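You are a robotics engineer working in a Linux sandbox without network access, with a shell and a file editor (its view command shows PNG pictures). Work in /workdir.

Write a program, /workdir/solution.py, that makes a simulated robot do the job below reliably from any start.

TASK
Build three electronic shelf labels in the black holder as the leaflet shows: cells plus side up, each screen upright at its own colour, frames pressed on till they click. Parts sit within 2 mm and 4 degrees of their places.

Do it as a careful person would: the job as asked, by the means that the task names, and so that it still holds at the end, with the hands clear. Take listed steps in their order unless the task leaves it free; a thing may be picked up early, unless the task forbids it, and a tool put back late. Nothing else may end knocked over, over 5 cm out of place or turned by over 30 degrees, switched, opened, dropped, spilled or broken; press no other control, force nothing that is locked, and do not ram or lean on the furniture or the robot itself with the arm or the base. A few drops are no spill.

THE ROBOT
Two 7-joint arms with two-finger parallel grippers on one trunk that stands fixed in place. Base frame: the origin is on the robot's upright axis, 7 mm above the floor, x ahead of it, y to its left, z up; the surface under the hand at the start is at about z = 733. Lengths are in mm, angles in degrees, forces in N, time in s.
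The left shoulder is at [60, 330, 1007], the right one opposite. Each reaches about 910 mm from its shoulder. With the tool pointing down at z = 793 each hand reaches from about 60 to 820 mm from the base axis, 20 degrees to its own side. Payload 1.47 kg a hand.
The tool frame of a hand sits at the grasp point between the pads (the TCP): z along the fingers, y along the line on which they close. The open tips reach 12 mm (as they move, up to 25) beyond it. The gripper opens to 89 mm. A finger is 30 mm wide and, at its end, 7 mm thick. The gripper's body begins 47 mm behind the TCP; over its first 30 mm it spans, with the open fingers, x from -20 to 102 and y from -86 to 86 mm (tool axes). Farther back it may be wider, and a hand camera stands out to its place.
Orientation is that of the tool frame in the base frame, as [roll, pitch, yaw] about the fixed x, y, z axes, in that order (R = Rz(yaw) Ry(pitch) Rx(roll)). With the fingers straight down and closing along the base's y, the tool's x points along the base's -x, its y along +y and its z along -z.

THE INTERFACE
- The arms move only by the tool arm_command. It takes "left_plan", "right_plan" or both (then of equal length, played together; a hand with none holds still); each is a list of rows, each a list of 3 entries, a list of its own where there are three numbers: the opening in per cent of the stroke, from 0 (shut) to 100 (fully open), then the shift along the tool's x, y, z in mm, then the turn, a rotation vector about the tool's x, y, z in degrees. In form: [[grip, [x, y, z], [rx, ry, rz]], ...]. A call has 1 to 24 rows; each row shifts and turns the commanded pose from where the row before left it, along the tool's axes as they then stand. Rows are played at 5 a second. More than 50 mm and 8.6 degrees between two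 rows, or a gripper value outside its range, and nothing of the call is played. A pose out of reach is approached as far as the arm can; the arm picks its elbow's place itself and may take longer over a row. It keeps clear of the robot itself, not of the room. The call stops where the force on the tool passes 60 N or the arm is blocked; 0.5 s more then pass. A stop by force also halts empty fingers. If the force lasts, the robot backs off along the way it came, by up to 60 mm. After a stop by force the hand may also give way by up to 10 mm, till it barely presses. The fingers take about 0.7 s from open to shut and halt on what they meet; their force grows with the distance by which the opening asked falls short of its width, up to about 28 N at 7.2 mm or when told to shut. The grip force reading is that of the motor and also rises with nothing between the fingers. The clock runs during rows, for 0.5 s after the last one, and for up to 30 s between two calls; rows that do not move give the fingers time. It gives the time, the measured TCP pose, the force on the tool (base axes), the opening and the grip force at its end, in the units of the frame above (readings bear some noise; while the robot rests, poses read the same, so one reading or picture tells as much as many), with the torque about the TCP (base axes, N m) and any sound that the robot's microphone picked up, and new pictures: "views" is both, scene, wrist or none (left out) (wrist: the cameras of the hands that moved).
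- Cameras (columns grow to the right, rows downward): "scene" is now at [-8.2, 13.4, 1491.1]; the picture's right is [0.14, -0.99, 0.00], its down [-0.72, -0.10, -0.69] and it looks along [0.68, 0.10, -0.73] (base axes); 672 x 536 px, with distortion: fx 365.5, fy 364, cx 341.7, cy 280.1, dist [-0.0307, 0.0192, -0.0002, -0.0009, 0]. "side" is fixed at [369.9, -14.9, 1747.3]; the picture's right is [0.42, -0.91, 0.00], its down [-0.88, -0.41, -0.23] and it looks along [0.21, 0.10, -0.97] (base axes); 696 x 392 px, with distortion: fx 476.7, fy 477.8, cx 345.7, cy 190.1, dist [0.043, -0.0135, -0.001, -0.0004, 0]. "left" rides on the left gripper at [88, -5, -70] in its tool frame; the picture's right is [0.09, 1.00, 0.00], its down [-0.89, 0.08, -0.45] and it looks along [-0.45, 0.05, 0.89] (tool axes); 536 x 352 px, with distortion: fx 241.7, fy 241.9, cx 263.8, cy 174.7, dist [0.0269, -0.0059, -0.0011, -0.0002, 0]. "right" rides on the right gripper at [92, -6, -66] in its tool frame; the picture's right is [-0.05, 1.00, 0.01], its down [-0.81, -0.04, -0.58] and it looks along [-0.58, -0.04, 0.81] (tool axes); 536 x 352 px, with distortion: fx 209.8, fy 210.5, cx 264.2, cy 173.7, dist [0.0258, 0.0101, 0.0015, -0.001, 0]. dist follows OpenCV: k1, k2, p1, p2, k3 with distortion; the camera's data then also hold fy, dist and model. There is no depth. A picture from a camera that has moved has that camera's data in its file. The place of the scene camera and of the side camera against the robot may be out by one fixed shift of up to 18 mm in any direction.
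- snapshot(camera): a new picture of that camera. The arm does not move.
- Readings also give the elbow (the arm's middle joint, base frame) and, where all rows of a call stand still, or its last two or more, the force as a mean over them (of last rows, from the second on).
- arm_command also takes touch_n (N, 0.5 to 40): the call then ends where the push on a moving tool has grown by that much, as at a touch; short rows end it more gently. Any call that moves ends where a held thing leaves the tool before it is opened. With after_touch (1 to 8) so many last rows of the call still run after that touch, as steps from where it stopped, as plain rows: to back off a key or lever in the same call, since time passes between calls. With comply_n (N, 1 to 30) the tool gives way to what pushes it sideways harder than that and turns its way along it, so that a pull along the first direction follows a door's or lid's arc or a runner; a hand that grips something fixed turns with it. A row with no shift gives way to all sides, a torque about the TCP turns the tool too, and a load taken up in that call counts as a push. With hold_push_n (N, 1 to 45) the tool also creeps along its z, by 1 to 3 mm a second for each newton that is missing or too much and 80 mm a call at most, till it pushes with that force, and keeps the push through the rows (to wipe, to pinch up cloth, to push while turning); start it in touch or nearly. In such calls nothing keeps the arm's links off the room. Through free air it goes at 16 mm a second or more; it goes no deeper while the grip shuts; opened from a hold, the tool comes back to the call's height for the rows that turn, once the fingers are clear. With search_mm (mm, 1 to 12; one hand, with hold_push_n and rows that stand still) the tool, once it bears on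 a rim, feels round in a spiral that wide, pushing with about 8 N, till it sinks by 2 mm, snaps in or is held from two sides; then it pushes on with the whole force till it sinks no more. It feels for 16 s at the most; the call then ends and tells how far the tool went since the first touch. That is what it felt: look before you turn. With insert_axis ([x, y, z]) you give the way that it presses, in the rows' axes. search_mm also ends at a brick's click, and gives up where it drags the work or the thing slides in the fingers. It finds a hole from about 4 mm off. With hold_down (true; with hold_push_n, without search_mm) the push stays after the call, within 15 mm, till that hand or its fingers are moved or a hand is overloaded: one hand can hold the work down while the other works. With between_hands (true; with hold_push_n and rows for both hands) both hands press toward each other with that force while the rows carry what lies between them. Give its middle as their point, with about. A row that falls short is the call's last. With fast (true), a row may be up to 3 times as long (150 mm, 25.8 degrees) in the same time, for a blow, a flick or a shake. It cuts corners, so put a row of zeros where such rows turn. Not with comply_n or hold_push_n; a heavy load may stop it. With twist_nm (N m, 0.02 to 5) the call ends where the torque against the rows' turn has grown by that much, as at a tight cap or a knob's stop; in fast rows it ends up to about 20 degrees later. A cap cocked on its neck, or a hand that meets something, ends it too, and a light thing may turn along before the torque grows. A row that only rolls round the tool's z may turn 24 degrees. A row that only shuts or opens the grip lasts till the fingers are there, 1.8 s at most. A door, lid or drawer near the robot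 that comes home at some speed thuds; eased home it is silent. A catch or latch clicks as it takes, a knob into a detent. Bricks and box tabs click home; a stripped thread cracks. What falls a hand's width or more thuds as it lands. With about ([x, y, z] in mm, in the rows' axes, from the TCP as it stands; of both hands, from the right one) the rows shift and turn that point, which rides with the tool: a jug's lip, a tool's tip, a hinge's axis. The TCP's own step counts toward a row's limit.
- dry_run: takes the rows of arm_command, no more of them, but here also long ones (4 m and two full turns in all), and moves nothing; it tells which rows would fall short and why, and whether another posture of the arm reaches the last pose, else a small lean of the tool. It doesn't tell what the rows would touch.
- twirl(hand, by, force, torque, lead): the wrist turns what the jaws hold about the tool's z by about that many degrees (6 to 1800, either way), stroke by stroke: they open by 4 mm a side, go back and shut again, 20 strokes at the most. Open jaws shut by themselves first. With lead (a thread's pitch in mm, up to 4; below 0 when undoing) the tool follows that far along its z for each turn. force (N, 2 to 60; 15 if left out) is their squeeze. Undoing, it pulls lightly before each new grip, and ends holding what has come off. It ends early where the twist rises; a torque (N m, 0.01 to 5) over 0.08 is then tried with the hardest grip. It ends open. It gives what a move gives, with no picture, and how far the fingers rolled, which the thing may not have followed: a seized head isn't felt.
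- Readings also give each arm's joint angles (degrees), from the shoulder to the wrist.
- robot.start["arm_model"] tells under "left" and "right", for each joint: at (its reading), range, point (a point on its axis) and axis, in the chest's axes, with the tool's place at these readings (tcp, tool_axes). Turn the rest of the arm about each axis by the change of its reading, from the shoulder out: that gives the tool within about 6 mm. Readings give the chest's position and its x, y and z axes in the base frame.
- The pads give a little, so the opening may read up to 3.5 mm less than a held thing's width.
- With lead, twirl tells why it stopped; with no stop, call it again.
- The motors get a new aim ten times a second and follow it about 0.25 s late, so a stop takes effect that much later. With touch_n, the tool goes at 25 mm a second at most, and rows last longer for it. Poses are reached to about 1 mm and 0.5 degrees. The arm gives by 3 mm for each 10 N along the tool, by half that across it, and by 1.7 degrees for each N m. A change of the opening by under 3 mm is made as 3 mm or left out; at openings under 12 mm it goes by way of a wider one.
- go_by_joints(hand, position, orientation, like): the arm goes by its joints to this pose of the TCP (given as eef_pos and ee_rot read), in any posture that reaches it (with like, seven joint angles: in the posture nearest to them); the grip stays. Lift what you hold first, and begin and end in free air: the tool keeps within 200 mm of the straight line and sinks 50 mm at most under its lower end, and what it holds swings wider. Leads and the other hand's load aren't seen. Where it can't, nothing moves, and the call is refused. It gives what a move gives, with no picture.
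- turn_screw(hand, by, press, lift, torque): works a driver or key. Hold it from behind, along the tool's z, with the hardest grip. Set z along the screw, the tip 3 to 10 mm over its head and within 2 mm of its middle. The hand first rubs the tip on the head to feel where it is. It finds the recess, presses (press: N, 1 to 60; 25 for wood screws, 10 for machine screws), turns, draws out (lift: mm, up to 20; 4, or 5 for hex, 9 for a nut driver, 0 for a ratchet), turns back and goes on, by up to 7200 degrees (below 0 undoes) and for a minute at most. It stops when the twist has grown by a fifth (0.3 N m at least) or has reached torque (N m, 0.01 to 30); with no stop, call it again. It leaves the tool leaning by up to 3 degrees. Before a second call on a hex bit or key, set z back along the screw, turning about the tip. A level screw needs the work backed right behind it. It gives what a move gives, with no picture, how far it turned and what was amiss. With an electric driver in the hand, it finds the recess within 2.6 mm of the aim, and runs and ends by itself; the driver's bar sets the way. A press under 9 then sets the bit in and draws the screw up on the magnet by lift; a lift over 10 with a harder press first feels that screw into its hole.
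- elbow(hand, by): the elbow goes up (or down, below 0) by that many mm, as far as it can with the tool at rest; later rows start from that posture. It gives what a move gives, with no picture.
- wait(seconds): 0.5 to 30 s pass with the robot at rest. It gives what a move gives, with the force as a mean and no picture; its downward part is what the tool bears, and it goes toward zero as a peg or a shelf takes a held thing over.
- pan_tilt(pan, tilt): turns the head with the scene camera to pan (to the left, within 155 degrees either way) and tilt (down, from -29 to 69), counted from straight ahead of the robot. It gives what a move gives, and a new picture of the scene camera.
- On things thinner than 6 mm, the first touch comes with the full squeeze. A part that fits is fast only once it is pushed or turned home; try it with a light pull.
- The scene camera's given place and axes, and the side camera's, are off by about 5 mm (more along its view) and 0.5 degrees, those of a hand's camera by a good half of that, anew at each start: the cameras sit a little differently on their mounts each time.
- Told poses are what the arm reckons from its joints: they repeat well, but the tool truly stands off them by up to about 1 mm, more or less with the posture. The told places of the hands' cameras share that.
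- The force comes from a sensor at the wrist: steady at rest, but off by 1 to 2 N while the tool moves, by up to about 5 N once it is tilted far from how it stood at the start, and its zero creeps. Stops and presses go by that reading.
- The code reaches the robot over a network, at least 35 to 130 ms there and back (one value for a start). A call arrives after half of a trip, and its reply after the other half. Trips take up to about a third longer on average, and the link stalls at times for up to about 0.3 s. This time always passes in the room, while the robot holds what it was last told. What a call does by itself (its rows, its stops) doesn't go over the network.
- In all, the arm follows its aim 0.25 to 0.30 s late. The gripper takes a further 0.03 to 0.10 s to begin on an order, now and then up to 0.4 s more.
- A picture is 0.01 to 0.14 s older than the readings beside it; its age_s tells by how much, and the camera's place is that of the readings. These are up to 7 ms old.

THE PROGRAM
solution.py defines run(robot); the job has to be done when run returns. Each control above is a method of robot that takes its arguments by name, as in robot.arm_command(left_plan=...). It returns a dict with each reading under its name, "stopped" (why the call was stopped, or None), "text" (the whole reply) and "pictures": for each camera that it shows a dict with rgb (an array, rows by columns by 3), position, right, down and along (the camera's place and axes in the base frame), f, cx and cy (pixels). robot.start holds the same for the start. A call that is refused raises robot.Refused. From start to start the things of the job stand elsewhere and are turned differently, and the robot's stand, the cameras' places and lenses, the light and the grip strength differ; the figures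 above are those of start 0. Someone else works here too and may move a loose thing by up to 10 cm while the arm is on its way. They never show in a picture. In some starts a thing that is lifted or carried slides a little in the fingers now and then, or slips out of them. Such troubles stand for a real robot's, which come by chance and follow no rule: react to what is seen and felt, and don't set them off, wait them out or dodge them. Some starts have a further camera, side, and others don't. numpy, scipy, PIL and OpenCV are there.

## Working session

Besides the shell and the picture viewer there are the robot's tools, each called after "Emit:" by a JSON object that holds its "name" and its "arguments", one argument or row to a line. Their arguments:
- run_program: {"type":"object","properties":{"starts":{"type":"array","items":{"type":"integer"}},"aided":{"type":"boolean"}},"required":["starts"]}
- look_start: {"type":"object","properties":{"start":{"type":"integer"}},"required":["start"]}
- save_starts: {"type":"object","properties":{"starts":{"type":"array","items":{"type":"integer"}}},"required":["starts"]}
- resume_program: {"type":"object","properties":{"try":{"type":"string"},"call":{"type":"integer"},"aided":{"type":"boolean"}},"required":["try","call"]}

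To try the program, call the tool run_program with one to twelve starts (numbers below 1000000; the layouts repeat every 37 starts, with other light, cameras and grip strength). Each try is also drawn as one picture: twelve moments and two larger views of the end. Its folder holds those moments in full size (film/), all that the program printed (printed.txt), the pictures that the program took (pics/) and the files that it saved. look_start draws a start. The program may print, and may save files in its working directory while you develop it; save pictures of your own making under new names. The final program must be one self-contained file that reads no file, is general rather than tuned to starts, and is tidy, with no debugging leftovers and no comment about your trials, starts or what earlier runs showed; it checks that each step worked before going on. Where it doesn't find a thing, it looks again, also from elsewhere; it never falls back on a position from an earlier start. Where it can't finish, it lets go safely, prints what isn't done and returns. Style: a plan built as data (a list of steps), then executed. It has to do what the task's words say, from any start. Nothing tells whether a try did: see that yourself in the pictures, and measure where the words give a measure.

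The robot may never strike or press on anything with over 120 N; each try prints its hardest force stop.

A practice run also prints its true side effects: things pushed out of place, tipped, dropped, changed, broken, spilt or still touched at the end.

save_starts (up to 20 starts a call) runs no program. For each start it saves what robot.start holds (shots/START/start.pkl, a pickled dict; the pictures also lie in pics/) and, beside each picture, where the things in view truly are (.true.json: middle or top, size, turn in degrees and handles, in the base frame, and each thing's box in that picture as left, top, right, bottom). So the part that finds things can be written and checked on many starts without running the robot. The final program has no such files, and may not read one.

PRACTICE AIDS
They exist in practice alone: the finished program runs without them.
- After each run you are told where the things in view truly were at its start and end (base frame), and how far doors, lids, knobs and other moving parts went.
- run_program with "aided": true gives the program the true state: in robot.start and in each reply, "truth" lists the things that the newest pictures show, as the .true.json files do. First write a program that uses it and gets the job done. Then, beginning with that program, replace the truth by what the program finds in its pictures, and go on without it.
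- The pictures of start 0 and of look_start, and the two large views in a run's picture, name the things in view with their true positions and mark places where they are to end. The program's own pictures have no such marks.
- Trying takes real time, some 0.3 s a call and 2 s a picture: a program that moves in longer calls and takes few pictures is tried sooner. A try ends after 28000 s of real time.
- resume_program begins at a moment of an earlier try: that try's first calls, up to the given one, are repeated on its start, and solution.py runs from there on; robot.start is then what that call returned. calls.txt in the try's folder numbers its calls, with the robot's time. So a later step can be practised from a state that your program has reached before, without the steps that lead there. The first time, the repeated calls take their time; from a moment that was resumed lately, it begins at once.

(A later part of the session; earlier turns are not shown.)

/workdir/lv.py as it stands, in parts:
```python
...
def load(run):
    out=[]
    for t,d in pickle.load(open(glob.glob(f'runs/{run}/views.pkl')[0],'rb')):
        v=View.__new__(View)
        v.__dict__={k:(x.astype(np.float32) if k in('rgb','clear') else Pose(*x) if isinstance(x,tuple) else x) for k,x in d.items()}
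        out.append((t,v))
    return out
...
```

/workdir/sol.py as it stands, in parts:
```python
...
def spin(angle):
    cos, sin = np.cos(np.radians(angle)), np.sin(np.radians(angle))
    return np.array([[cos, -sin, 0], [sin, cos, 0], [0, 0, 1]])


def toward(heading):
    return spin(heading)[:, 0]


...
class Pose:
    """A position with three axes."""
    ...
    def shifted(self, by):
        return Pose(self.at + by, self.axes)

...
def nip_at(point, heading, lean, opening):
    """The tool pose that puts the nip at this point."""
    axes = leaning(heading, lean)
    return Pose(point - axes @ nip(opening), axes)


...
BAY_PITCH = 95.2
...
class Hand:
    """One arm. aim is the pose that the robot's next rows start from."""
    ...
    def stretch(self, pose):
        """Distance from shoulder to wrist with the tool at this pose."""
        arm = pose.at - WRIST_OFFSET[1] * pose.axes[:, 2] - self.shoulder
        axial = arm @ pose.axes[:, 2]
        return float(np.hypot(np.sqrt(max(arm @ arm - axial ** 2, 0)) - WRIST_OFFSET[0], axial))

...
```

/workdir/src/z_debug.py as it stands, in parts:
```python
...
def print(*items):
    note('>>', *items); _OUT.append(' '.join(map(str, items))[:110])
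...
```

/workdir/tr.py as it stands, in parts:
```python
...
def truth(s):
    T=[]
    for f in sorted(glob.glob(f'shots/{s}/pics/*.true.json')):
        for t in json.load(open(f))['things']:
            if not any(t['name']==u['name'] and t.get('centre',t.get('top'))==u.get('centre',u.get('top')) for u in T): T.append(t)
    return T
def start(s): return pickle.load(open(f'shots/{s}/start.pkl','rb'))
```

```bash
cd /workdir && cat src/f_bench.py src/g_job.py src/h_plan.py src/z_debug.py; cat mk.sh
```

```text
# ---------------------------------------------------------------- what lies where

Seat = namedtuple('Seat', 'kind bay pocket')
Part = namedtuple('Part', 'pose colour quality')
SHAPES = {shape.name: shape for shape in (SHELL, CELL, SCREEN, FRAME)}
SEAT_HEIGHT = {'shell': 8.4, 'cell': 9.0, 'screen': 14.6, 'frame': 17.2}
RIM_HEIGHT = 12.0
STAND_HEIGHT = 12.0
BAYS = (-1, 0, 1)
LIKELY, SURE = 0.58, 0.7


class Bench:
    """The holder, the loose parts and the hands that have been measured against the holder."""

    def __init__(self, robot):
        self.hands = [Hand(robot, side) for side in ('left', 'right')]
        self.ready = []
        self.holder, self.scale = None, 1.0
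        self.colours = {}
        self.overview = []
        self.loose = {kind: [] for kind in SHAPES}
        self.filled = set()
        self.free_spots = []

    @property
    def table_height(self):
        return self.holder.at[2] - HOLDER.height * self.scale

    def seat_pose(self, seat, holder=None):
        place = np.array([seat.bay * BAY_PITCH + seat.pocket * POCKET_OFFSET, 0, SEAT_HEIGHT[seat.kind]])
        return (holder or self.holder) @ Pose(place * self.scale)

    def clear_hands(self):
        for hand in self.hands:
            if np.linalg.norm(hand.pose.at - hand.rest.at) > 5:
                hand.retire()

    def find_holder(self):
        """Look down from several places until the holder shows from two of them alike."""
        left, right = self.hands
        for x, (hand, y) in product((610, 480, 740), ((right, -130), (right, -450), (left, 150), (left, 480))):
            sightings = []
            for shift in (0, 110):
                hand.move(hand.lens_at(np.array([x, y + shift * hand.outward, 1130]), 0))
                view = hand.look()
                found = search_holder(view, view.camera.at - 385 * UP)
                if found is None or found.support < 0.55:
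                    break
                sightings.append((view.told, found))
            else:
                if apart(sightings[0][1].pose.at, found.pose.at) < 30:
                    _, self.holder, self.scale = solve_mount(sightings, None)
                    note('holder', self.holder.at, self.holder.yaw, self.scale, [s.support for _, s in sightings])  #D
                    strips = {bay: found.pose @ Pose((bay * BAY_PITCH * found.scale, STRIP_OFFSET * found.scale, 0))
                              for bay in BAYS}
                    self.colours = {bay: colour_of(patch(view, pose, found.scale, (-38, 38), (-6, 6)))
                                    for bay, pose in strips.items()}
                    if len(set(self.colours.values())) == len(BAYS):
                        return
            hand.retire()
        raise Setback('the holder is not to be seen')

    def calibrate(self, side):
        """Measure a hand's camera mount, the holder and the parts' scale: by views from all round and one touch."""
        hand = next(hand for hand in self.hands if hand.side == side)
        ahead = self.holder.yaw + 90
        touches = [nip_at(self.holder((bay * BAY_PITCH * self.scale, -5, 0)), ahead, lean, 30)
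                   for lean, bay in product((USUAL_LEAN, 30, 40), (0, -1, 1))]
        touch = min(touches, key=lambda pose: round(min(strain(hand, pose), 99)))
        if np.isinf(strain(hand, touch)):
            return
        hand.set_opening(STROKE)
        sightings = []
        for place, swing, lean in (((0, -60, 340), 0, 30), ((-110, -40, 240), 0, 30), ((110, -40, 240), 0, 30),
                                   ((30, -60, 200), 45, 30), ((-30, -60, 200), -45, 30), ((0, 10, 170), 0, 15)):
            hand.move(hand.lens_at(self.holder(place), ahead + swing, lean))
            view = hand.look()
            found = fit(view, HOLDER, self.holder, self.scale, (8, 8, 8, 0, 2, 3), 9)
            if found.quality > 0.8:
                sightings.append((view.told, found))
        if len(sightings) < 4:
            raise Setback('the holder does not show clearly')
        _, holder, _ = solve_mount(sightings, None)
        touch = touch.shifted(holder.at - self.holder.at)
        hand.set_opening(30)
        hand.move(touch.shifted(40 * UP), touch.shifted(14 * UP))
        if hand.feel_down(touch.shifted(-10 * UP), 2) < 1.5:
            raise Setback('the holder is not to be felt')
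        hand.mount, holder, scale = solve_mount(sightings, hand.pose(nip(30))[2] + 0.2)
        note('cal', side, len(sightings), 'touch', hand.pose.at[2] - touch.at[2], hand.mount, holder.at, holder.yaw, scale * 100)  #D
        self.ready.append(hand)
        share = 1 / len(self.ready)
        self.holder = Pose(self.holder.at + share * (holder.at - self.holder.at),
                           spin(self.holder.yaw + share * wrap(holder.yaw - self.holder.yaw)))
        self.scale += share * (scale - self.scale)

    def survey(self, shift=0):
        """Take pictures of the whole work place; shift varies the viewpoints."""
        self.overview, last = [], None
        for x, y in ((-190, 0), (-170, -190), (0, -170), (170, -190), (190, 0)):
            point = self.holder((x + 40 * shift, y - 30 * shift, 320))
            hand = min(self.ready, key=lambda hand: apart(hand.shoulder, point))
            if hand is not last:
                self.clear_hands()
                hand.set_opening(STROKE)
            last = hand
            if hand.try_move(hand.lens_at(point, self.holder.yaw + 90, 25)):
                self.overview.append(hand.look())
        self.clear_hands()

    def parts_in(self, view, shape, middle, extent):
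        """The parts of this shape in a view, other than those already built in."""
        seated = [self.seat_pose(seat).at for seat in self.filled if seat.kind == shape.name]
        return [Part(found.pose, screen_colour(view, found.pose, self.scale) if shape is SCREEN else None, found.quality)
                for found in search(view, shape, middle, extent, self.scale, 8 + len(seated))
                if found.quality > LIKELY and all(apart(found.pose.at, at) > 8 for at in seated)]

    def remember(self, shape, parts):
        """Add parts to the known ones; of two sightings in one place the clearer one counts."""
        kept = []
        for part in sorted(self.loose[shape.name] + parts, key=lambda part: -part.quality):
            if all(apart(part.pose.at, other.pose.at) > 0.8 * shape.width for other in kept):
                kept.append(part)
        self.loose[shape.name] = kept

    def read_overview(self, shape):
        self.loose[shape.name] = []
        height = self.holder.at[2] + (STAND_HEIGHT if shape.name in ('cell', 'screen') else 0)
        for view in self.overview:
            view.hide(corners(HOLDER, self.holder, self.scale, 3))
            self.remember(shape, self.parts_in(view, shape, np.append(view.camera.at[:2], height), 290))
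        note(shape.name, 'seen', [(*p.pose.at[:2].round(), p.colour or '', round(p.quality, 2)) for p in self.loose[shape.name]])  #D


# ---------------------------------------------------------------- building

CARRY_HEIGHT = 28.0
FINGER_PLAY = 11.0
PRESS_LIMIT = 32.0


class Builder(Bench):
    """Takes parts to their seats and checks them there."""

    def carry_rise(self, tool, width):
        return max(self.holder.at[2] + CARRY_HEIGHT - tool(nip(width))[2], 12)

    def lookout(self, tool, width):
        return stand_off(tool, self.carry_rise(tool, width))

    def start_pose(self, shape, part):
        """A cell is taken with the hand pointing outward, which keeps the wrist over the cleared work place."""
        if shape is CELL:
            return Pose(part.pose.at, spin(heading_of(part.pose.at - self.holder((0, -500, 0))) - 90))
        return part.pose

    def choose_part(self, seat):
        """The loose part for this seat, such that the other open seats are served well too."""
        shape = SHAPES[seat.kind]
        colour = self.colours[seat.bay] if shape is SCREEN else None
        for source in (None, 'overview', 1, -1):
            if source:
                if source != 'overview':
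                    self.survey(source)
                    self.stale.clear()
                if shape.name not in self.stale:
                    self.read_overview(shape)
                    self.stale.add(shape.name)
            parts = [part for part in self.loose[seat.kind] if part.colour == colour]
            if parts:
                break
        else:
            raise Setback('no such part is to be seen')
        others = [other for other in SEATS if other.kind == seat.kind and other != seat and other not in self.filled]
        seats = [seat] + (others[:len(parts) - 1] if colour is None else [])
        costs = [[min([leg.cost for leg in legs(self.ready, shape, self.scale, self.start_pose(shape, part),
                                                [self.seat_pose(other)])] + [2 * STOPOVER_COST])
                  + 200 * max(0.75 - part.quality, 0) for part in parts] for other in seats]
        return parts[linear_sum_assignment(costs)[1][0]]

    def choose_leg(self, seat, part):
        """The cheapest carry that the arm can follow: to the seat, or else to a stopover."""
        shape = SHAPES[seat.kind]
        start, end = self.start_pose(shape, part), self.seat_pose(seat)
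        choices = legs(self.ready, shape, self.scale, start, [end])[:8]
        if len(choices) < 8 or choices[0].cost > 3:
            spots = [np.append(spot, self.table_height + shape.height * self.scale) for spot in self.free_spots]
            choices += stopover_legs(self.ready, shape, self.scale, start, end, [start.at] + spots)[:8]
        for leg in sorted(choices, key=lambda leg: leg.cost):
            take, put = leg.start @ leg.grip, leg.end @ leg.grip
            first, second = self.lookout(take, leg.width), self.lookout(put, leg.width)
            lift = take.shifted(self.carry_rise(take, leg.width) * UP)
            if leg.hand.can_follow([leg.hand.overhead(first), first, take, lift, second, put]):
                note('  leg', leg.hand.side, 'cost', leg.cost, 'lean', 180 - leg.grip.tilt, 'twist', leg.hand.twist(take), leg.start.at, leg.end.at)  #D
                return leg
        raise Setback('the part is out of reach')

    def confirm(self, view, shape, part, pose, freedom=LEVEL):
        """Where the part truly is. If it has gone, look around for it and start over."""
        found = fit(view, shape, pose, self.scale, freedom, 4)
        same = shape is not SCREEN or (upright(view, found) is found
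                                       and screen_colour(view, found.pose, self.scale) == part.colour)
        note('  confirm', found.quality, pose.inverse()(found.pose.at), 'h', found.pose.at[2] - self.holder.at[2])  #D
        if found.quality > SURE and same:
            return Pose(found.pose.at, pose.axes) if shape is CELL else found.pose
        self.remember(shape, [seen for seen in self.parts_in(view, shape, pose.at, 130) if seen.quality > SURE])
        raise Setback('the part is not where it was seen')

    def pick(self, shape, part, leg):
        hand = leg.hand
        lookout = self.lookout(leg.start @ leg.grip, leg.width)
        hand.asked_opening = min(leg.width + FINGER_PLAY, STROKE)
        hand.move(hand.overhead(lookout), lookout)
        pose = self.confirm(hand.look(), shape, part, leg.start)
        take = pose @ leg.grip
        hand.move(take.shifted(self.carry_rise(take, leg.width) * UP))
        hand.move(take.shifted(12 * UP), step=4, touch_n=4)
        pose = self.confirm(hand.look(), shape, part, pose)
        take = pose @ leg.grip
        hand.move(take.shifted(10 * UP), take, step=2, touch_n=3)
        hand.settle(take, 0.6)
        hand.set_opening(0)
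        note('  grip', hand.opening - leg.width, hand.reading[hand.side + '_finger_force'], hand.force)  #D
        if abs(hand.opening - leg.width) > 2.5:
            hand.set_opening(leg.width + FINGER_PLAY)
            raise Setback('the fingers did not catch the part')
        self.held = leg._replace(start=pose)
        hand.move(take.shifted(6 * UP), take.shifted(self.carry_rise(take, leg.width) * UP), step=6)

    def measure_grip(self, view, shape, leg):
        """The tool's pose in the axes of the part as it really sits between the fingers."""
        expected = view.tool @ leg.grip.inverse()
        level = fit(view, shape, expected, self.scale, (2, 3, 1, 0, 0, 2), 4)
        tipped = fit(view, shape, expected, self.scale, (2, 4, 4, 15, 1, 2), 5)
        found = tipped if tipped.quality > level.quality + 0.1 else level
        note('  in hand', level.quality, expected.inverse()(level.pose.at), tipped.quality, expected.inverse()(tipped.pose.at), turn_vector(expected.axes.T @ tipped.pose.axes))  #D
        if found.quality < 0.5:
            raise Setback('the part has shifted in the fingers')
        view.hide(corners(shape, found.pose, self.scale))
        return (Pose(found.pose.at, expected.axes) if shape is CELL else found.pose).inverse() @ view.tool

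    def measure_seat(self, view, seat):
        """The seat as this view shows it; it goes by the shell where that can be seen."""
        found = fit(view, HOLDER, self.holder, self.scale, (2, 2, 1, 0, 0, 0.5))
        holder = found.pose if found.quality > SURE else self.holder
        pose = self.seat_pose(seat, holder)
        note('  holder', found.quality, self.seat_pose(seat).inverse()(pose.at))  #D
        if seat.kind != 'shell':
            bay = self.seat_pose(Seat('shell', seat.bay, 0), holder)
            shell = fit(view, SHELL, bay, self.scale, (0.5, 0.5, 0.2, 0, 0, 0.7), 1.5)
            note('  shell', shell.quality, bay.inverse()(shell.pose.at), shell.pose.yaw - bay.yaw)  #D
            if shell.quality > 0.4:
                pose = shell.pose @ bay.inverse() @ pose
        return pose

    def set_down(self, leg, put):
        """Lower the held part till it rests."""
        hand = leg.hand
        above = put.shifted(8 * UP)
        hand.move(put.shifted(self.carry_rise(put, leg.width) * UP), step=25)
        hand.move(above, step=4, touch_n=4)
        hand.settle(above, 0.35)
        gap = hand.feel_down(put.shifted(-2.5 * UP)) - 2.5
        note('  down', hand.pose.at - put.at, hand.force)  #D
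        return gap

    def let_go(self, leg):
        leg.hand.set_opening(leg.width + 7)
        self.held = None
        leg.hand.move(leg.hand.aim.shifted(self.carry_rise(leg.hand.aim, leg.width) * UP), step=8)

    def place(self, seat, leg):
        shape, hand = SHAPES[seat.kind], leg.hand
        hand.move(self.lookout(leg.end @ leg.grip, leg.width), step=25)
        view = hand.look()
        grip = self.measure_grip(view, shape, leg)
        pose = self.measure_seat(view, seat)
        put = pose.spun(leg.end.yaw - self.holder.yaw) @ grip
        if shape is CELL:
            rim = pose.at[2] + (RIM_HEIGHT - SEAT_HEIGHT['cell']) * self.scale
            put = put.shifted((rim + 0.8 - put(nip(leg.width))[2]) * UP)
            hand.move(put.shifted(self.carry_rise(put, leg.width) * UP), put.shifted(4 * UP), put, step=20)
            hand.settle(put, 0.25)
            note('  over', hand.pose.at - put.at, hand.force)  #D
        else:
            gap = self.set_down(leg, put)
            if shape is FRAME and gap < 3:
                if hand.press(PRESS_LIMIT, 5):
                    self.clicked.add(seat)
        self.let_go(leg)

    def inspect(self, seat, leg):
        """Whether the part sits in its seat."""
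        shape, hand = SHAPES[seat.kind], leg.hand
        hand.move(self.lookout(leg.end @ leg.grip, leg.width))
        view = hand.look()
        pose = self.seat_pose(seat, fit(view, HOLDER, self.holder, self.scale, (2, 2, 1, 0, 0, 0.5)).pose)
        found = fit(view, shape, pose, self.scale, FREE)
        off = pose.inverse() @ found.pose
        note('  SEATED', seat.kind, found.quality, off.at, turn_vector(off.axes))  #D
        return found.quality > SURE and apart(off.at, STILL) < 1.8 and abs(off.at[2]) < 1.7 and off.tilt < 6

    def build_in(self, seat):
        """Bring a part to this seat, by way of stopovers if need be."""
        shape = SHAPES[seat.kind]
        for _ in range(3):
            part = self.choose_part(seat)
            self.loose[seat.kind].remove(part)
            leg = self.choose_leg(seat, part)
            self.pick(shape, part, leg)
            if apart(leg.end.at, self.seat_pose(seat).at) < 1:
                break
            self.set_down(leg, leg.end @ leg.grip)
            self.let_go(leg)
            self.remember(shape, [part._replace(pose=leg.end)])
            self.clear_hands()
        self.place(seat, leg)
        if not self.inspect(seat, leg):
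            note('  NOT SEATED')  #D
        self.filled.add(seat)

    def recover(self):
        leg = self.held
        if leg:
            if abs(leg.hand.opening - leg.width) < 4:
                leg.hand.try_move(leg.hand.aim.shifted(self.carry_rise(leg.hand.aim, leg.width) * UP))
                self.set_down(leg, leg.start @ leg.grip)
            self.let_go(leg)


# ---------------------------------------------------------------- the plan

Step = namedtuple('Step', 'name action arguments')
SEATS = [Seat(kind, bay, pocket) for kind in ('shell', 'cell', 'screen', 'frame')
         for bay in BAYS for pocket in ((-1, 1) if kind == 'cell' else (0,))]
PLAN = [
    Step('move the hands aside', Builder.clear_hands, ()),
    Step('find the holder', Builder.find_holder, ()),
    Step('measure the left hand against the holder', Builder.calibrate, ('left',)),
    Step('measure the right hand against the holder', Builder.calibrate, ('right',)),
    Step('look over the parts', Builder.survey, ()),
    *(Step(f'fit a {seat.kind} in label {seat.bay + 2}', Builder.build_in, (seat,)) for seat in SEATS),
]
ATTEMPTS = 5


def run(robot):
    builder = Builder(robot)
    builder.held, builder.stale, builder.clicked = None, set(), set()
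    for number, step in enumerate(PLAN):
        for _ in range(ATTEMPTS):
            try:
                note(step.name, max(hand.reading['time_s'] for hand in builder.hands))  #D
                step.action(builder, *step.arguments)
                break
            except (Setback, robot.Refused) as trouble:
                print(f'{step.name}: {trouble}')
                builder.recover()
            finally:
                builder.clear_hands()
        else:
            print('Not done:', '; '.join(later.name for later in PLAN[number:]))
            return
    print('All three labels are built.')


# ---- development overlay
import pickle, sys, builtins, traceback
np.set_printoptions(precision=2, suppress=True, linewidth=250, legacy='1.25')
_LOG, _VIEWS, _OUT = open('log.txt', 'w'), [], []
def note(*items):
    builtins.print(*['%.2f' % i if isinstance(i, float) else i for i in items], file=_LOG, flush=True)
def print(*items):
    note('>>', *items); _OUT.append(' '.join(map(str, items))[:110])
_look = Hand.look
def _logged_look(self):
    view = _look(self)
    note('  [view %d]' % len(_VIEWS), sys._getframe(1).f_code.co_name, self.reading['time_s'])
    _VIEWS.append((sys._getframe(1).f_code.co_name, {k: (x.astype(np.uint8) if k in ('rgb', 'clear') else (x.at, x.axes) if isinstance(x, Pose) else x) for k, x in view.__dict__.items()}))
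    return view
Hand.look = _logged_look
_run = run
def run(robot):
    try:
        _run(robot)
    except Exception:
        note(traceback.format_exc()); _OUT.append('CRASH ' + traceback.format_exc()[-300:])
    finally:
        pickle.dump(_VIEWS, open('views.pkl', 'wb'))
        builtins.print('\n'.join(_OUT[-8:]))
cat src/[a-k]_*.py > sol.py
cat sol.py src/z_debug.py > solution.py
printf '\n\ndef note(*a): pass\n' >> sol.py
cat src/[a-k]_*.py | grep -v '#D$' > final.py
```

```bash
cd /workdir && cat t17.py | head -60; cat tr.py lv.py vw.py; cat src/x4.py src/xlib.py; tail -5 runs/016_start1/calls.txt; ls runs/016_start1
```

```text
from sol import *
from tr import *
import time
H=pickle.load(open('holders.pkl','rb'))
class R: pass
def cloud(w):
    P=[(x,y,z) for x in(72,108) for y in(-18,18) for z in(-62,-96)]
    P+=[(x,s*(w/2+y),z) for x in(-17,17) for s in(-1,1) for y,z in((8,tip_length(w)),(22,-20),(47,-55))]
    P+=[(45*np.cos(a),54*np.sin(a),z) for a in np.arange(12)*np.pi/6 for z in range(-80,-290,-20)]
    return np.array(P,float)
def clear(tool,w,T):
    P=tool(cloud(w));best=(999,'')
    for t in T:
        q=Pose(t['centre'],spin(t['yaw'])).inverse()(P);d=np.linalg.norm(np.maximum(abs(q)-np.array(t['size'])/2,0),axis=1).min()
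        best=min(best,(round(d),t['name'][-11:]))
    return best
for s in range(37):
    t0=time.time();r=R();r.start=start(s);hands=[Hand(r,x) for x in('left','right')];T=[t for t in truth(s) if 'centre' in t];p,yaw,k=H[s]
    z0=[t for t in T if 'shell' in t['name']][0]['foot_top_z'][0];P=Pose([p[0]-4,p[1],z0+8*k],spin(yaw));o=''
    for shape,n in((SHELL,'shell'),(CELL,'coin'),(SCREEN,'price'),(FRAME,'frame')):
        ts=[t for t in T if n in t['name']];parts=[Pose(t['centre'][:2]+[t['foot_top_z'][0]+shape.height*k],spin(t['yaw'])) for t in ts]
        if shape is CELL: parts=[Pose(q.at,spin(heading_of(q.at-P((0,-600,0)))-90)) for q in parts]
        seats=[P@Pose(((b*BAY_PITCH+e*POCKET_OFFSET)*k,0,12)) for b in(-1,0,1) for e in((-1,1) if shape is CELL else(0,))]
        Lg=[[(legs(hands,shape,k,q,[e]) or [None])[0] for e in seats] for q in parts]
        C=np.array([[min(l.cost,14) if l else 14 for l in row] for row in Lg],float)
        if shape is SCREEN: C+=np.array([[0 if c in t['name'] else 999 for c in('white','yellow','red')] for t in ts])
        o+=' |'
        for i,j in zip(*linear_sum_assignment(C)):
            l=Lg[i][j];m=''
            if l is None or l.cost>9:
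                l2=(stopover_legs(hands,shape,k,parts[i],seats[j],[parts[i].at]) or [None])[0]
                if l2 and (l is None or l2.cost<l.cost): l=l2;m='*'
            if l is None: o+=' NONE';continue
            lean=round(np.degrees(np.arccos(-l.grip.axes[2,2])));o+=' %s%s%d'%(m,l.hand.side[0],lean)+('x' if l.width<shape.length*k-1 else '')+('(%d)'%l.cost if l.cost>5 and not m else '')
            O=[t for t in T if t is not ts[i] and 'leaflet' not in t['name'] and not(t['name'].endswith(('cell board','screen board')) and shape.height==5)];g=l.start@l.grip
            c=min(clear(x,l.width+12,O) for x in(g,stand_off(g,20),g.shifted(20*UP),stand_off(g,80)))
            if c[0]<8 or (c[0]<25 and ('post' in c[1] or 'header' in c[1])): o+='[%d %s]'%c
    print(s,o,'%.0fs'%(time.time()-t0))
import json,glob,pickle,numpy as np
def truth(s):
    T=[]
    for f in sorted(glob.glob(f'shots/{s}/pics/*.true.json')):
        for t in json.load(open(f))['things']:
            if not any(t['name']==u['name'] and t.get('centre',t.get('top'))==u.get('centre',u.get('top')) for u in T): T.append(t)
    return T
def start(s): return pickle.load(open(f'shots/{s}/start.pkl','rb'))
from sol import *
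import pickle,glob
from vw import *
np.set_printoptions(precision=2,suppress=True,linewidth=200)
def load(run):
    out=[]
    for t,d in pickle.load(open(glob.glob(f'runs/{run}/views.pkl')[0],'rb')):
        v=View.__new__(View)
        v.__dict__={k:(x.astype(np.float32) if k in('rgb','clear') else Pose(*x) if isinstance(x,tuple) else x) for k,x in d.items()}
        out.append((t,v))
    return out
def ortho(v,pose,w,h,res,z=0):
    u=(np.arange(int(w/res))+.5)*res-w/2;vv=h/2-(np.arange(int(h/res))+.5)*res
    return v.sample(pose(np.stack(np.broadcast_arrays(u[None,:],vv[:,None],z),-1)))[0]
import cv2,numpy as np,pickle
def grid(ims,cols,path,scale=1.0,rgb=True):
    ims=[i if i.ndim==3 else np.dstack([i]*3) for i in ims]
    ims=[np.clip(i,0,255).astype(np.uint8) for i in ims]
    if scale!=1: ims=[cv2.resize(i,None,fx=scale,fy=scale,interpolation=cv2.INTER_CUBIC if scale>1 else cv2.INTER_AREA) for i in ims]
    h=max(i.shape[0] for i in ims);w=max(i.shape[1] for i in ims)
    rows=(len(ims)+cols-1)//cols
    G=np.zeros((rows*h,cols*w,3),np.uint8)
    for k,i in enumerate(ims): G[k//cols*h:k//cols*h+i.shape[0],k%cols*w:k%cols*w+i.shape[1]]=i
    cv2.imwrite(path,G[...,::-1] if rgb else G)
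def txt(im,t,c=(255,255,0),s=0.4):
    im=np.ascontiguousarray(np.clip(im,0,255).astype(np.uint8)).copy()
    if im.ndim==2: im=np.dstack([im]*3)
    cv2.putText(im,t,(2,11),0,s,c,1,cv2.LINE_AA); return im
SH={'left':np.array([60,330,1007.]),'right':np.array([60,-330,1007.])}
def ext(w): return 12.3+np.sqrt(55**2-(35.465-(88.7-w)/2)**2)-42.04
def stretch(h,p,R):
    P=p-247*R[:,2]-SH[h];a=P@R[:,2];return np.hypot(np.linalg.norm(P-a*R[:,2])-76,a)
class Y(X):
    def __init__(s,r):
        X.__init__(s,r); s.hd={'left':-180.,'right':180.}
    def to(s,h,p,hd,lean=30,off=(0,0,0),**kw):
        R=down(hd,lean);p=np.array(p,float)-R@off
        while stretch(h,p,R)>636:
            d=SH[h]-p;d[2]=0;p=p+2*d/np.linalg.norm(d)
        r=s.go(h,p,R,spin=hd-s.hd[h],**kw);s.hd[h]=hd
        e=np.linalg.norm(s.pose(h)[0]-p)
        if (e>4 and not kw) or s.last[h+'_elbow'][2]<1050: print('OFF',h,round(e),hd,p.round(),s.last[h+'_elbow'],s.last[h+'_joint angles'])
        return r
CAM=(90,0,-66)
def run(robot):
    x=Y(robot);T=robot.start['truth'];U=[]
    for t in T:
        if not any(t['centre']==u['centre'] for u in U): U.append(t)
    T=U;c=np.mean([t['centre'] for t in T if 'coin' in t['name']],0)
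    key=[k for k,v in HOLD.items() if abs(v[3]-sum(t['centre'][0] for t in T if 'price' in t['name']))<4 and abs(v[4]-sum(t['centre'][1] for t in T if 'price' in t['name']))<4]
    p,yaw,sc=HOLD[key[0]][:3];p=np.array(p);z0=[t for t in T if 'shell' in t['name']][0]['foot_top_z'][0];p[2]=z0;Rh=rot([0,0,yaw]);v=yaw+90
    pickle.dump(dict(T=T,holder=(p,yaw,sc),start=robot.start),open('info.pkl','wb'))
    try:
        for h in SH:
            q=x.pose(h)[0];x.to(h,[q[0],q[1]+(60 if h=='left' else -60),1020],x.hd[h],0)
            x.to(h,[400,SH[h][1]*1.45,1020],0)
        x.snap('scene','scene')
        for h,sg in (('left',-1),('right',1)):
            x.to(h,[650,-sg*130,1130],0,off=CAM);x.snap(h,'find')
            for uu,vv in ((sg*190,10),(sg*190,-190),(0,-160)):
                x.to(h,p+Rh@[uu,vv,335],v,off=CAM);x.snap(h,'survey')
            for uu,vv,zz,dh,ln in ((sg*20,-60,230,0,30),(sg*90,-60,185,45,30),(sg*50,-70,185,-45,30),(sg*60,-60,200,0,45)):
                x.to(h,p+Rh@[uu,vv,zz],v+dh,ln,off=CAM);x.snap(h,'holder')
            for name in ('shell','frame','coin','price'):
                ts=sorted([t for t in T if name in t['name']],key=lambda t:np.linalg.norm(t['centre']-SH[h]))
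                for t in ts[:1]:
                    q=np.array(t['centre']);q[2]=t['foot_top_z'][1];rad=np.degrees(np.arctan2(*(q-SH[h])[1::-1]))
                    hd=v-20*(h=='right') if name=='coin' else rad+(t['yaw']+90-rad+90)%180-90
                    e=rot([0,0,hd])
                    if name=='coin': x.jaw(h,40)
                    x.to(h,q+e@[25,0,190],hd,off=CAM);x.snap(h,name);x.log[-1]['thing']=t
                    x.to(h,q+e@[-5,0,150],hd,off=CAM);x.snap(h,name);x.log[-1]['thing']=t
                    x.to(h,q+e@[48,0,140],hd,off=CAM);x.snap(h,name);x.log[-1]['thing']=t
                    x.to(h,q+e@[25,0,190],hd,off=CAM)
                    if name=='coin': x.to(h,q+e@[25,0,190]+Rh@[-sg*60,0,0],hd,off=CAM);x.jaw(h,88.7)
            x.to(h,[500,SH[h][1]*.5,1020],0)
            x.to(h,[400,SH[h][1]*1.45,1020],0)
    finally:
        x.save()
import numpy as np, cv2, pickle, time, os
from scipy.spatial.transform import Rotation as Rot

def rot(v): return Rot.from_rotvec(np.radians(v)).as_matrix()
def down(yaw, pitch=0.0, roll=0.0):
    "tool x points along yaw; pitch about the closing axis"
    c, s = np.cos(np.radians(yaw)), np.sin(np.radians(yaw))
    return np.array([[c, s, 0], [s, -c, 0], [0, 0, -1.0]]) @ rot([0, pitch, 0]) @ rot([roll, 0, 0])

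class X:
    def __init__(s, robot):
        s.r = robot; s.last = robot.start; s.grip = {h: min(100, robot.start[h+'_opening']/0.887) for h in ('left','right')}; s.log = []
    def pose(s, h):
        return np.array(s.last[h+'_eef_pos'], float), Rot.from_euler('xyz', s.last[h+'_ee_rot'], degrees=True).as_matrix()
    def cmd(s, h, rows, **kw):
        for i in range(0, len(rows), 24):
            s.last = s.r.arm_command(**{h+'_plan': rows[i:i+24]}, **kw)
            if s.last['stopped']: print('STOP', s.last['stopped']); break
        return s.last
    def rows(s, h, p, R=None, spin=0.0, step=40, astep=8):
        p0, R0 = s.pose(h); p = np.array(p, float)
        if R is None: R = R0
        rv = Rot.from_matrix((rot([0,0,spin]) @ R0).T @ R).as_rotvec(degrees=True)
        n = int(max(np.linalg.norm(p-p0)/step, (abs(spin)+np.linalg.norm(rv))/astep, 0)) + 1
        rows = []; pp, Rp = p0, R0
        for i in range(1, n+1):
            t = i/n; pn = p0+(p-p0)*t; Rn = rot([0,0,spin*t]) @ R0 @ rot(rv*t)
            rows.append([s.grip[h], (Rp.T@(pn-pp)).tolist(), Rot.from_matrix(Rp.T@Rn).as_rotvec(degrees=True).tolist()])
            pp, Rp = pn, Rn
        return rows
    def go(s, h, p, R=None, spin=0.0, step=40, **kw):
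        return s.cmd(h, s.rows(h, p, R, spin, step), **kw)
    def jaw(s, h, mm):
        s.grip[h] = float(np.clip(mm/0.887, 0, 100))
        return s.cmd(h, [[s.grip[h], [0,0,0], [0,0,0]]])
    def show(s, h, tag=''):
        L = s.last
        print(tag, L['time_s'], L[h+'_eef_pos'], L[h+'_ee_rot'], 'F', L[h+'_wrist_force'], 'M', L[h+'_moment'], 'o', L[h+'_opening'], L[h+'_finger_force'], 'q', L[h+'_joint angles'])
    def snap(s, cam, tag=''):
        r = s.r.snapshot(camera=cam)
        s.log.append(dict(tag=tag, cam=cam, pic=r['pictures'][cam], read={k: v for k, v in s.last.items() if k != 'pictures'}, truth=r.get('truth')))
        return r
    def save(s):
        pickle.dump(s.log, open('log.pkl', 'wb'))
502 714.6 s arm_command
503 715.6 s arm_command
504 716.5 s arm_command
505 716.6 s snapshot
506 721.5 s arm_command
calls.txt
film
film.png
log.txt
pics
printed.txt
solution.py
views.pkl
```

```bash
cd /workdir && cat > t18.py <<'E'
from sol import *
from tr import *
H=pickle.load(open('holders.pkl','rb'))
class R: pass
for s in range(37):
    r=R();r.start=start(s);hands=[Hand(r,x) for x in('left','right')];T=[t for t in truth(s) if 'centre' in t];p,yaw,k=H[s]
    z0=[t for t in T if 'shell' in t['name']][0]['foot_top_z'][0];P=Pose([p[0]-4,p[1],z0+8*k],spin(yaw));o=''
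    for b in (-1,0,1):
        q=P((b*BAY_PITCH*k,0,18*k))
        o+=' | '+' '.join('%d'%h.stretch(nip_at(q,yaw+90,0,55).shifted(15*toward(yaw+90)*-1)) for h in hands)
    print(s,np.round(P.at),round(yaw),round(k,2),o)
print(hands[0].shoulder)
E
python t18.py; cat src/x3.py; ls runs
```

```text
0 [689.  21. 741.] -88 0.95  | 587 690 | 625 645 | 671 608
1 [650.  -0. 739.] -94 1.07  | 563 660 | 600 599 | 649 550
2 [744. 109. 749.] -86 1.01  | 613 787 | 643 737 | 684 695
3 [736. -77. 758.] -98 0.95  | 683 694 | 714 647 | 753 609
4 [767.  89. 752.] -74 1.04  | 620 777 | 672 746 | 732 727
5 [709.  -1. 742.] -88 1.0  | 611 696 | 652 651 | 703 617
6 [ 730. -162.  750.] -104 1.01  | 724 665 | 756 615 | 797 575
7 [711.  75. 755.] -80 0.93  | 582 729 | 624 691 | 674 663
8 [ 657. -169.  745.] -98 0.96  | 658 583 | 702 542 | 754 512
9 [ 631. -295.  758.] -120 0.97  | 748 552 | 771 497 | 804 451
10 [ 722. -258.  757.] -102 0.93  | 770 623 | 810 591 | 857 569
11 [678. -72. 757.] -100 1.08  | 628 655 | 662 595 | 708 545
12 [ 703. -138.  756.] -104 0.95  | 690 645 | 719 595 | 757 554
13 [756.  95. 738.] -86 0.97  | 627 786 | 658 739 | 698 701
14 [ 554. -455.  749.] -122 1.08  | 811 474 | 851 434 | 900 412
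15 [683. -15. 753.] -92 0.95  | 601 670 | 637 623 | 682 584
16 [ 632. -137.  753.] -100 1.03  | 620 580 | 663 528 | 715 487
17 [691. -46. 758.] -96 1.01  | 624 670 | 659 617 | 705 574
18 [671.   3. 753.] -90 0.96  | 579 668 | 617 620 | 665 581
19 [754. -14. 757.] -98 1.03  | 674 744 | 699 687 | 735 640
20 [ 648. -172.  745.] -98 0.96  | 652 574 | 697 533 | 750 503
21 [755.  -2. 741.] -86 1.08  | 649 735 | 694 692 | 749 661
22 [653.  14. 744.] -104 1.07  | 579 684 | 596 610 | 627 544
23 [627. -84. 755.] -96 1.0  | 583 594 | 626 542 | 678 501
24 [684.  54. 750.] -92 1.01  | 577 714 | 606 657 | 648 608
25 [705. -19. 740.] -84 1.03  | 607 679 | 657 640 | 717 613
26 [ 627. -109.  757.] -98 0.99  | 600 584 | 642 533 | 693 493
27 [656. -69. 741.] -104 1.01  | 614 637 | 641 574 | 679 520
28 [676. -36. 747.] -88 1.08  | 591 654 | 641 607 | 701 573
29 [632. -30. 739.] -102 0.99  | 573 633 | 599 569 | 637 514
30 [ 710. -101.  738.] -92 1.0  | 658 653 | 703 613 | 757 584
31 [733.  82. 748.] -80 0.99  | 599 752 | 641 713 | 693 684
32 [743.  54. 750.] -84 1.0  | 621 750 | 661 708 | 710 675
33 [ 605. -443.  747.] -120 1.03  | 833 519 | 870 481 | 915 459
34 [679. -87. 757.] -90 1.05  | 620 632 | 671 589 | 731 560
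35 [708. -97. 749.] -98 1.0  | 664 662 | 700 613 | 745 574
36 [710. 195. 744.] -78 1.07  | 554 810 | 588 760 | 635 719
[  59.935  330.03  1007.1  ]
def run(robot):
    x = X(robot); h='left'; rng=np.random.default_rng(1); rec=[]
    Z=[0,0,0]
    try:
        x.go('right', [480,-150,950],down(180))
        x.go(h, [480,40,960], down(90,60), spin=0) if False else None
        x.go(h, [480,90,900], down(270,100), spin=90)
        for w in (88.7,68,34):
            x.jaw('right',w); x.snap(h,'side')
        x.go('right', [480,-150,950],down(90),spin=-90)
        x.go(h, [480,150,900], down(270,100))
        for w in (34,68,88.7):
            x.jaw('right',w); x.snap(h,'front')
        x.go('right', [480,-150,950],down(0),spin=-90)
        x.jaw('right',0)
        x.go(h, [480,-110,850], down(270,110)); x.snap(h,'tip')
        x.go(h, [480,150,900], down(270,100))
        x.go('right', [400,-420,1000])
        x.go(h, [560,150,860], down(270,30))
        x.go(h, [700,100,800], down(345,30), spin=75); x.show(h)
        x.cmd(h,[[100,Z,Z]])
        p,R=x.pose(h); p0,R0=p.copy(),R.copy()
        def step(pn,Rn,tag,**kw):
            nonlocal p,R
            x.cmd(h,[[100,(R.T@(pn-p)).tolist(),Rot.from_matrix(R.T@Rn).as_rotvec(degrees=True).tolist()],[100,Z,Z]],**kw)
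            p,R=pn,Rn; rec.append((tag,p,R)+x.pose(h))
        for i in range(50): step(p0+rng.uniform(-3,3,3),R0,'t')
        for i in range(30): step(p0+rng.uniform(-3,3,3),R0,'touch',touch_n=10)
        for i in range(50): step(p0+rng.uniform(-3,3,3),rot(rng.uniform(-1.5,1.5,3))@R0,'r')
        for i in range(30): step(p0+rng.uniform(-3,3,3),R0,'comply',comply_n=10)
        for i in range(30):
            q=p0+rng.uniform(-3,3,3); step(q+[0,0,6],R0,'up'); step(q,R0,'dn')
    finally:
        x.save(); pickle.dump(rec,open('rec.pkl','wb'))
003_start1
004_start0
005_start0
006_start0
007_start0
008_start1
008_start10
008_start14
008_start20
008_start30
008_start4
008_start5
008_start8
009_start1
010_start1
011_start5
012_start5
013_start5
014_start0
014_start42
014_start5
015_start42
016_start1
016_start4
016_start5
```

```bash
cd /workdir && grep -h "  grip" runs/016_start1/log.txt | cut -c1-80; for r in 011_start5 012_start5 013_start5 014_start5 014_start42 015_start42; do echo == $r; grep -E "press|snap" runs/$r/log.txt | cut -c1-140 | head -42; done
```

```text
  grip -0.21 24.70 [ 0.4 -0.1 -0.1]
  grip -0.21 24.60 [-0.3  0.   3.7]
  grip -0.21 24.70 [ 0.3 -0.4 -0.4]
  grip -0.39 24.70 [ 0.  -0.4 -0.4]
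  grip -0.39 24.80 [-0.2 -0.5 -0.7]
  grip -0.39 24.70 [-0.2 -0.1 -0.5]
  grip -0.39 24.90 [ 0.1 -0.7  0.3]
  grip -0.39 24.80 [ 0.1 -0.9  0.7]
  grip -0.39 24.60 [-0.3 -0.3  0.6]
  grip -0.09 24.90 [-0.1 -0.3 -0.7]
  grip -0.09 25.00 [-0.6 -0.4  0.3]
  grip -0.09 25.60 [0.4 0.4 0.2]
  grip -0.21 24.20 [ 0.3 -0.3 -0.5]
  grip 0.29 24.60 [ 0.1 -0.2 -0.1]
  grip -0.21 24.80 [ 0.2 -0.1 -0.4]
== 011_start5
== 012_start5
== 013_start5
== 014_start5
== 014_start42
== 015_start42grep: runs/011_start5/log.txt: No such file or directory
grep: runs/012_start5/log.txt: No such file or directory
grep: runs/013_start5/log.txt: No such file or directory
grep: runs/014_start5/log.txt: No such file or directory
grep: runs/014_start42/log.txt: No such file or directory
grep: runs/015_start42/log.txt: No such file or directory
```

```bash
cd /workdir && for r in 011_start5 012_start5 013_start5; do echo == $r; cut -c1-150 runs/$r/printed.txt | tail -28; done; grep -n -E "fit a frame|SEATED frame|view" runs/016_start1/log.txt | tail -22; grep -n -E " (57[0-9]|6[0-9][0-9])\.[0-9] s snapshot" runs/016_start1/calls.txt
```

```text
== 011_start5
  inhand q0.67 [ 0.65 -0.16 -0.05] yaw-0.3 free q0.69 [ 0.62 -0.33 -0.66] [-1.37  0.24 -0.62]
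  holder q0.94 [ 0.56 -0.23  0.58] -0.003533365786793752
  shell q0.53 [-0.25  0.25  8.24] -0.16340023407330762
  down True [ 0.77 -0.31  1.5 ] [-0.4  0.5  2.8]
  rel []
  after q0.84 [0.2  0.96 2.57] [-0.3  -0.03  0.52]
   touch False 761.28 F1.3
frame top 18.663760827036754
2 [-0.36 -0.79 -0.44] [-0.3  0.8  2.6] []
4 [ 0.04 -1.19 -0.54] [-0.8  0.8  4.9] []
6 [ 0.14 -1.09 -1.74] [-2.5  0.7  7. ] ['heard: snap']
8 [ 0.24 -1.29 -1.84] [-3.5  1.   9. ] []
10 [ 0.24 -1.39 -1.94] [-4.1  1.5 10.4] []
12 [ 1.24 -2.59 -1.64] [-0.6 -0.4 11.2] []
14 [ 2.04 -2.19 -1.94] [ 1.5  0.9 12.9] []
16 [ 2.04 -2.19 -1.94] [-3.5  0.8 16.6] []
18 [ 2.94 -5.59 -3.14] [-0.5  1.1  2.5] ['stopped in row 5 (left hand): the held thing left the tool; the commanded pose is now the measured one']
Traceback (most recent call last):
  File "solution.py", line 564, in run
    h.move(g.shifted(20*UP));z=touch(h,g);print('frame top',z-P.at[2]);h.move(hover(S));v=look(h,'end')
    ~~~~~~^^^^^^^^^^^^^^^^^^
  File "solution.py", line 456, in move
    raise Setback(f"the {self.side} hand did not get there ({self.reading['stopped'] or 'out of reach'})")
<run_path>.Setback: the left hand did not get there (out of reach)
== 012_start5
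57.0 [713.4  93.1 793.6] [2.2, 47.8, 24.7, 86.2, -43.2, 36.5, 50.4]
6 [ 0.3 -0.5 -0.4] [ 0.  -0.1 -0.1] [-2.3  1.3  5.5] 57.7 ['time_s: 242.2'] None
12 [ 1.1 -1.4 -1.6] [-0.18 -0.5  -0.17] [-2.2  0.1  9.9] 58.1 ['time_s: 244.7', 'heard: snap'] snap
18 [ 1.8 -2.3 -1.5] [ 0.01 -0.5  -0.1 ] [-8.3  3.  19.3] 56.3 ['time_s: 246.6'] None
24 [ 1.8 -2.5 -1.7] [ 0.02 -0.6   0.  ] [-8.4  2.8 23.8] 56.7 ['time_s: 248.4'] None
30 [ 5.9 -5.  -7.1] [-0.63 -0.82 -0.14] [-5.2  0.7  5.9] 59.8 ['time_s: 251.2', 'stopped in row 6 (left hand): the held thing left the tool; the comma
36 [ 11.3  -6.9 -25.8] [-0.98 -1.73  0.01] [ 2.7 -1.3 12.6] 64.4 ['time_s: 253.6'] None
42 [ 16.   -4.6 -46.6] [-0.59 -2.02  0.15] [-1.9  4.3 30.6] 75.6 ['time_s: 255.5'] None
[ 16.   -4.9 -46.7] [-1.4  4.  29.9]
== 013_start5
57.0 [713.4  93.1 793.6] [2.2, 47.8, 24.7, 86.2, -43.2, 36.5, 50.4]
6 [ 0.2 -0.4 -0.3] [ 0.  -0.1 -0.1] [-2.7  1.7  5.9] 57.7 ['time_s: 242.2'] None
12 [ 2.  -1.7 -1.9] [-0.28 -0.21 -0.  ] [-1.6  0.4 10.4] 58.8 ['time_s: 244.6', 'heard: snap'] snap
18 [ 2.3 -2.2 -1.3] [-0.27 -0.31 -0.1 ] [-7.5  2.7 19. ] 55.3 ['time_s: 246.5'] None
24 [ 2.3 -2.5 -1.6] [-0.27 -0.41 -0.1 ] [-10.    3.4  25.1] 56.0 ['time_s: 248.4'] None
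30 [ 4.3 -7.7 -5. ] [-0.53 -1.11 -0.31] [-8.1 -0.8 28.6] 58.4 ['time_s: 251.1'] None
36 [ 5.2 -7.  -7.2] [-0.62 -1.32 -0.25] [-10.1   1.   35.9] 64.4 ['time_s: 252.9'] None
42 [ 5.7 -7.1 -7.9] [-0.52 -1.41 -0.21] [-13.1   2.3  42. ] 66.5 ['time_s: 254.8'] None
[ 5.7 -7.2 -7.9] [-13.5   2.5  42. ]
221:  [view 63] pick 519.20
223:  [view 64] pick 522.50
226:  [view 65] place 533.50
234:  [view 66] inspect 544.40
236:fit a frame in label 1 551.50
240:  [view 67] pick 558.60
243:  [view 68] pick 562.50
246:  [view 69] place 574.20
265:  [view 70] inspect 602.80
266:  SEATED frame 0.83 [ 0.01 -0.01 -0.98] [ 0.17  0.13 -0.21]
267:fit a frame in label 2 610.10
270:  [view 71] pick 616.50
272:  [view 72] pick 620.40
275:  [view 73] place 630.60
294:  [view 74] inspect 660.40
295:  SEATED frame 0.96 [-0.39  0.34  0.58] [-0.03  0.12  0.25]
297:fit a frame in label 3 665.00
299:  [view 75] pick 671.10
302:  [view 76] pick 675.50
305:  [view 77] place 686.90
325:  [view 78] inspect 716.50
326:  SEATED frame 0.98 [-0.02  0.9  -0.8 ] [0.23 0.22 0.05]
401:401 574.3 s snapshot
424:424 602.9 s snapshot
430:430 616.6 s snapshot
434:434 620.5 s snapshot
440:440 630.7 s snapshot
464:464 660.5 s snapshot
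469:469 671.2 s snapshot
473:473 675.6 s snapshot
481:481 687.0 s snapshot
```

```bash
cd /workdir && grep -E "^cal|^holder" runs/016_start1/log.txt runs/016_start4/log.txt; cut -c1-150 runs/014_start0/printed.txt | tail -30; cut -c1-150 runs/015_start42/printed.txt | tail -30; tail -32 runs/015_start42/solution.py | cut -c1-220
```

```text
runs/016_start1/log.txt:holder [647.77  -1.37 738.06] -95.56 1.07 [0.8754148322052573, 0.8278874239290076]
runs/016_start1/log.txt:cal left 6 touch -0.95 [-2.73  1.24  1.39  0.18 -0.03 -0.27] [645.81   0.02 739.22] -95.34 107.30
runs/016_start1/log.txt:cal right 6 touch -0.34 [-0.75  1.27 -3.97  0.01  0.12 -0.38] [645.83  -0.64 739.33] -95.41 107.32
runs/016_start4/log.txt:holder [766.29  89.72 745.5 ] -75.55 1.04 [0.8746353250632493, 0.5721500876461323]
runs/016_start4/log.txt:holder [767.13  84.8  751.08] -75.37 1.04 [0.9156909228028706, 0.8331432513326607]
runs/016_start4/log.txt:holder [766.32  89.47 747.15] -75.45 1.04 [0.8262177829720518, 0.5823488876157098]
runs/016_start4/log.txt:cal left 6 touch 0.02 [ 0.57  2.56 -1.34 -0.04 -0.36 -0.13] [765.02  87.2  750.94] -75.45 103.68
runs/016_start4/log.txt:cal right 6 touch 0.59 [ 1.38  0.57 -7.    0.02  0.18 -0.01] [765.97  86.78 752.98] -75.45 103.74
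HEIGHT cell 8.33
SEEN cell [14.72  0.3   8.85]
screen q0.98 [-0.25  0.17 -0.37]
  held 56.4 of 56.7 [0.  0.2 0.7] 27.6 [0.09 0.18 0.6 ]
  inhand q0.99 [-0.18 -0.68 -0.88] yaw0.3 free q0.99 [-0.11 -0.57 -0.65] [ 0.45  0.45 -0.01]
  holder q0.96 [ 0.31 -0.43  0.21] 0.006355487667804027
  shell q0.55 [0.02 0.27 7.74] -0.11450571107209839
  down True [ 0.01 -0.4   0.  ] [-0.1  0.2  0.7]
  rel []
  after q0.83 [0.27 0.57 2.18] [-2.82  1.25 -0.12]
HEIGHT screen 14.79
SEEN screen [ 0.37  0.6  14.69]
frame q0.91 [ 0.06  0.02 -0.28]
  held 62.3 of 70.0 [0.  1.  3.1] 0.4 [ 0.49 -0.38  1.36]
  inhand q0.28 [-0.45  2.7   2.63] yaw-0.2 free q0.27 [0.38 2.94 3.1 ] [ 0.32 -0.24 -0.08]
  holder q0.95 [ 0.38 -0.65  0.12] -0.0006274208341778831
  shell q0.57 [0.1  0.34 7.81] 0.06620241686248107
  down True [ 0.17  0.07 -0.65] [0.  0.1 0.2]
  rel []
  after q0.65 [ 0.17  0.39 -6.64] [-0.24  0.06  0.02]
SEEN frame [0.24 0.29 7.91]
HEIGHT frame 14.29
PRESS [-0.56  0.43 -1.5 ] [-0.    0.64 -0.73] [0.1 0.  1.9] 52.7 
PRESS [-1.22  0.36 -4.  ] [-0.    0.74 -1.13] [0.5 0.8 4.3] 53.3 
PRESS [-1.73  0.55 -6.5 ] [ 0.2   0.94 -2.33] [1.5 1.6 6.1] 53.9 
PRESS [-1.94  0.97 -9.  ] [ 0.6   1.94 -2.43] [-1.4  2.9  9.4] 53.9 
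PRESS [ -3.51   1.41 -11.5 ] [ 0.3   2.84 -2.13] [-0.5  0.7  2.5] 52.4 
HEIGHT frame 13.98
SEEN frame [-3.18  0.52 10.04]
......................................................................................................................................................
74.0 [710.6  92.8 777.5]
PRESS [-1.1   0.42 -2.5 ] [ 0.1  0.  -0.1] [-0.7  0.2  5.7] 74.0 16.8 
PRESS [-2.12  0.75 -5.  ] [ 0.  -0.1 -0.1] [-0.5  0.3  7.9] 74.0 17.1 
PRESS [-3.02  1.16 -7.5 ] [-0.2 -0.2 -0.2] [ 0.5 -0.4  9.7] 74.0 16.9 
PRESS [ -3.47   1.32 -10.  ] [-0.5 -0.1 -0.9] [ 0.6 -0.2 12. ] 74.0 17.1 
PRESS [ -3.78   1.52 -12.5 ] [-0.6 -0.1 -1.9] [-0.3  0.5 14.1] 74.0 17.0 
PRESS [ -4.43   2.01 -15.  ] [-0.5 -0.1 -3.6] [-0.4  0.  14.6] 74.0 16.7 snap
PRESS [ -5.14   2.3  -17.5 ] [-0.6  0.1 -6.4] [ 0.9 -0.3 14.7] 74.0 17.7 
PRESS [ -5.31   2.41 -20.  ] [-0.6  0.  -6.5] [-0.2 -0.1 17.5] 74.0 18.0 
PRESS [ -5.91   2.62 -22.5 ] [ -1.3   0.2 -10.8] [ 1.5 -0.4 14.1] 74.0 17.9 
            self.move(goal.shifted(3 * UP), goal, step=3)

    def pause(self, rows=2):
        return self._play([[100 * self.asked_opening / STROKE, STILL, STILL]] * rows)

    def set_opening(self, opening):
        self.asked_opening = float(np.clip(opening, 0, STROKE))
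        self.pause()

    def look(self):
        self.pause(1)
        picture = self.robot.snapshot(camera=self.side)['pictures'][self.side]
        return View(picture, self.mount, self.pose, self.opening)

    def reset_posture(self):
        """Row by row the joints drift toward their limits; this undoes that."""
        angles = Rotation.from_matrix(self.rest.axes).as_euler('xyz', degrees=True)
        self.reading = self.robot.go_by_joints(hand=self.side, position=self.rest.at.tolist(),
                                               orientation=angles.tolist(), like=list(REST_POSTURE))
        self.aim = self.pose

np.set_printoptions(precision=2,suppress=True,linewidth=200)
def run(robot):
    h=Hand(robot,'left');h.asked_opening=66.3;print(h.opening,h.pose.at)
    g=h.pose;f0=np.zeros(3)
    inward=-toward(heading_of(g.at-h.shoulder));a=g
    for d in range(22):
        a=a.shifted(2.5*(.3*inward-UP)+.4*(h.force-f0)*(1,1,0)-.3*(h.pose.at-g.at)*(1,1,0))
        h._play(h._rows([a],1.5)+[[100*h.asked_opening/STROKE,STILL,STILL]]*2);h.aim=a
        print('PRESS',a.at-g.at,h.pose.at-g.at,h.force-f0,h.opening,h.reading['left_finger_force'],h.reading.get('heard',''))
        if h.force[2]>40 or h.reading['stopped'] or g.at[2]-h.pose.at[2]>8: break
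    h.set_opening(84);h.try_move(g.shifted(25*UP))
```

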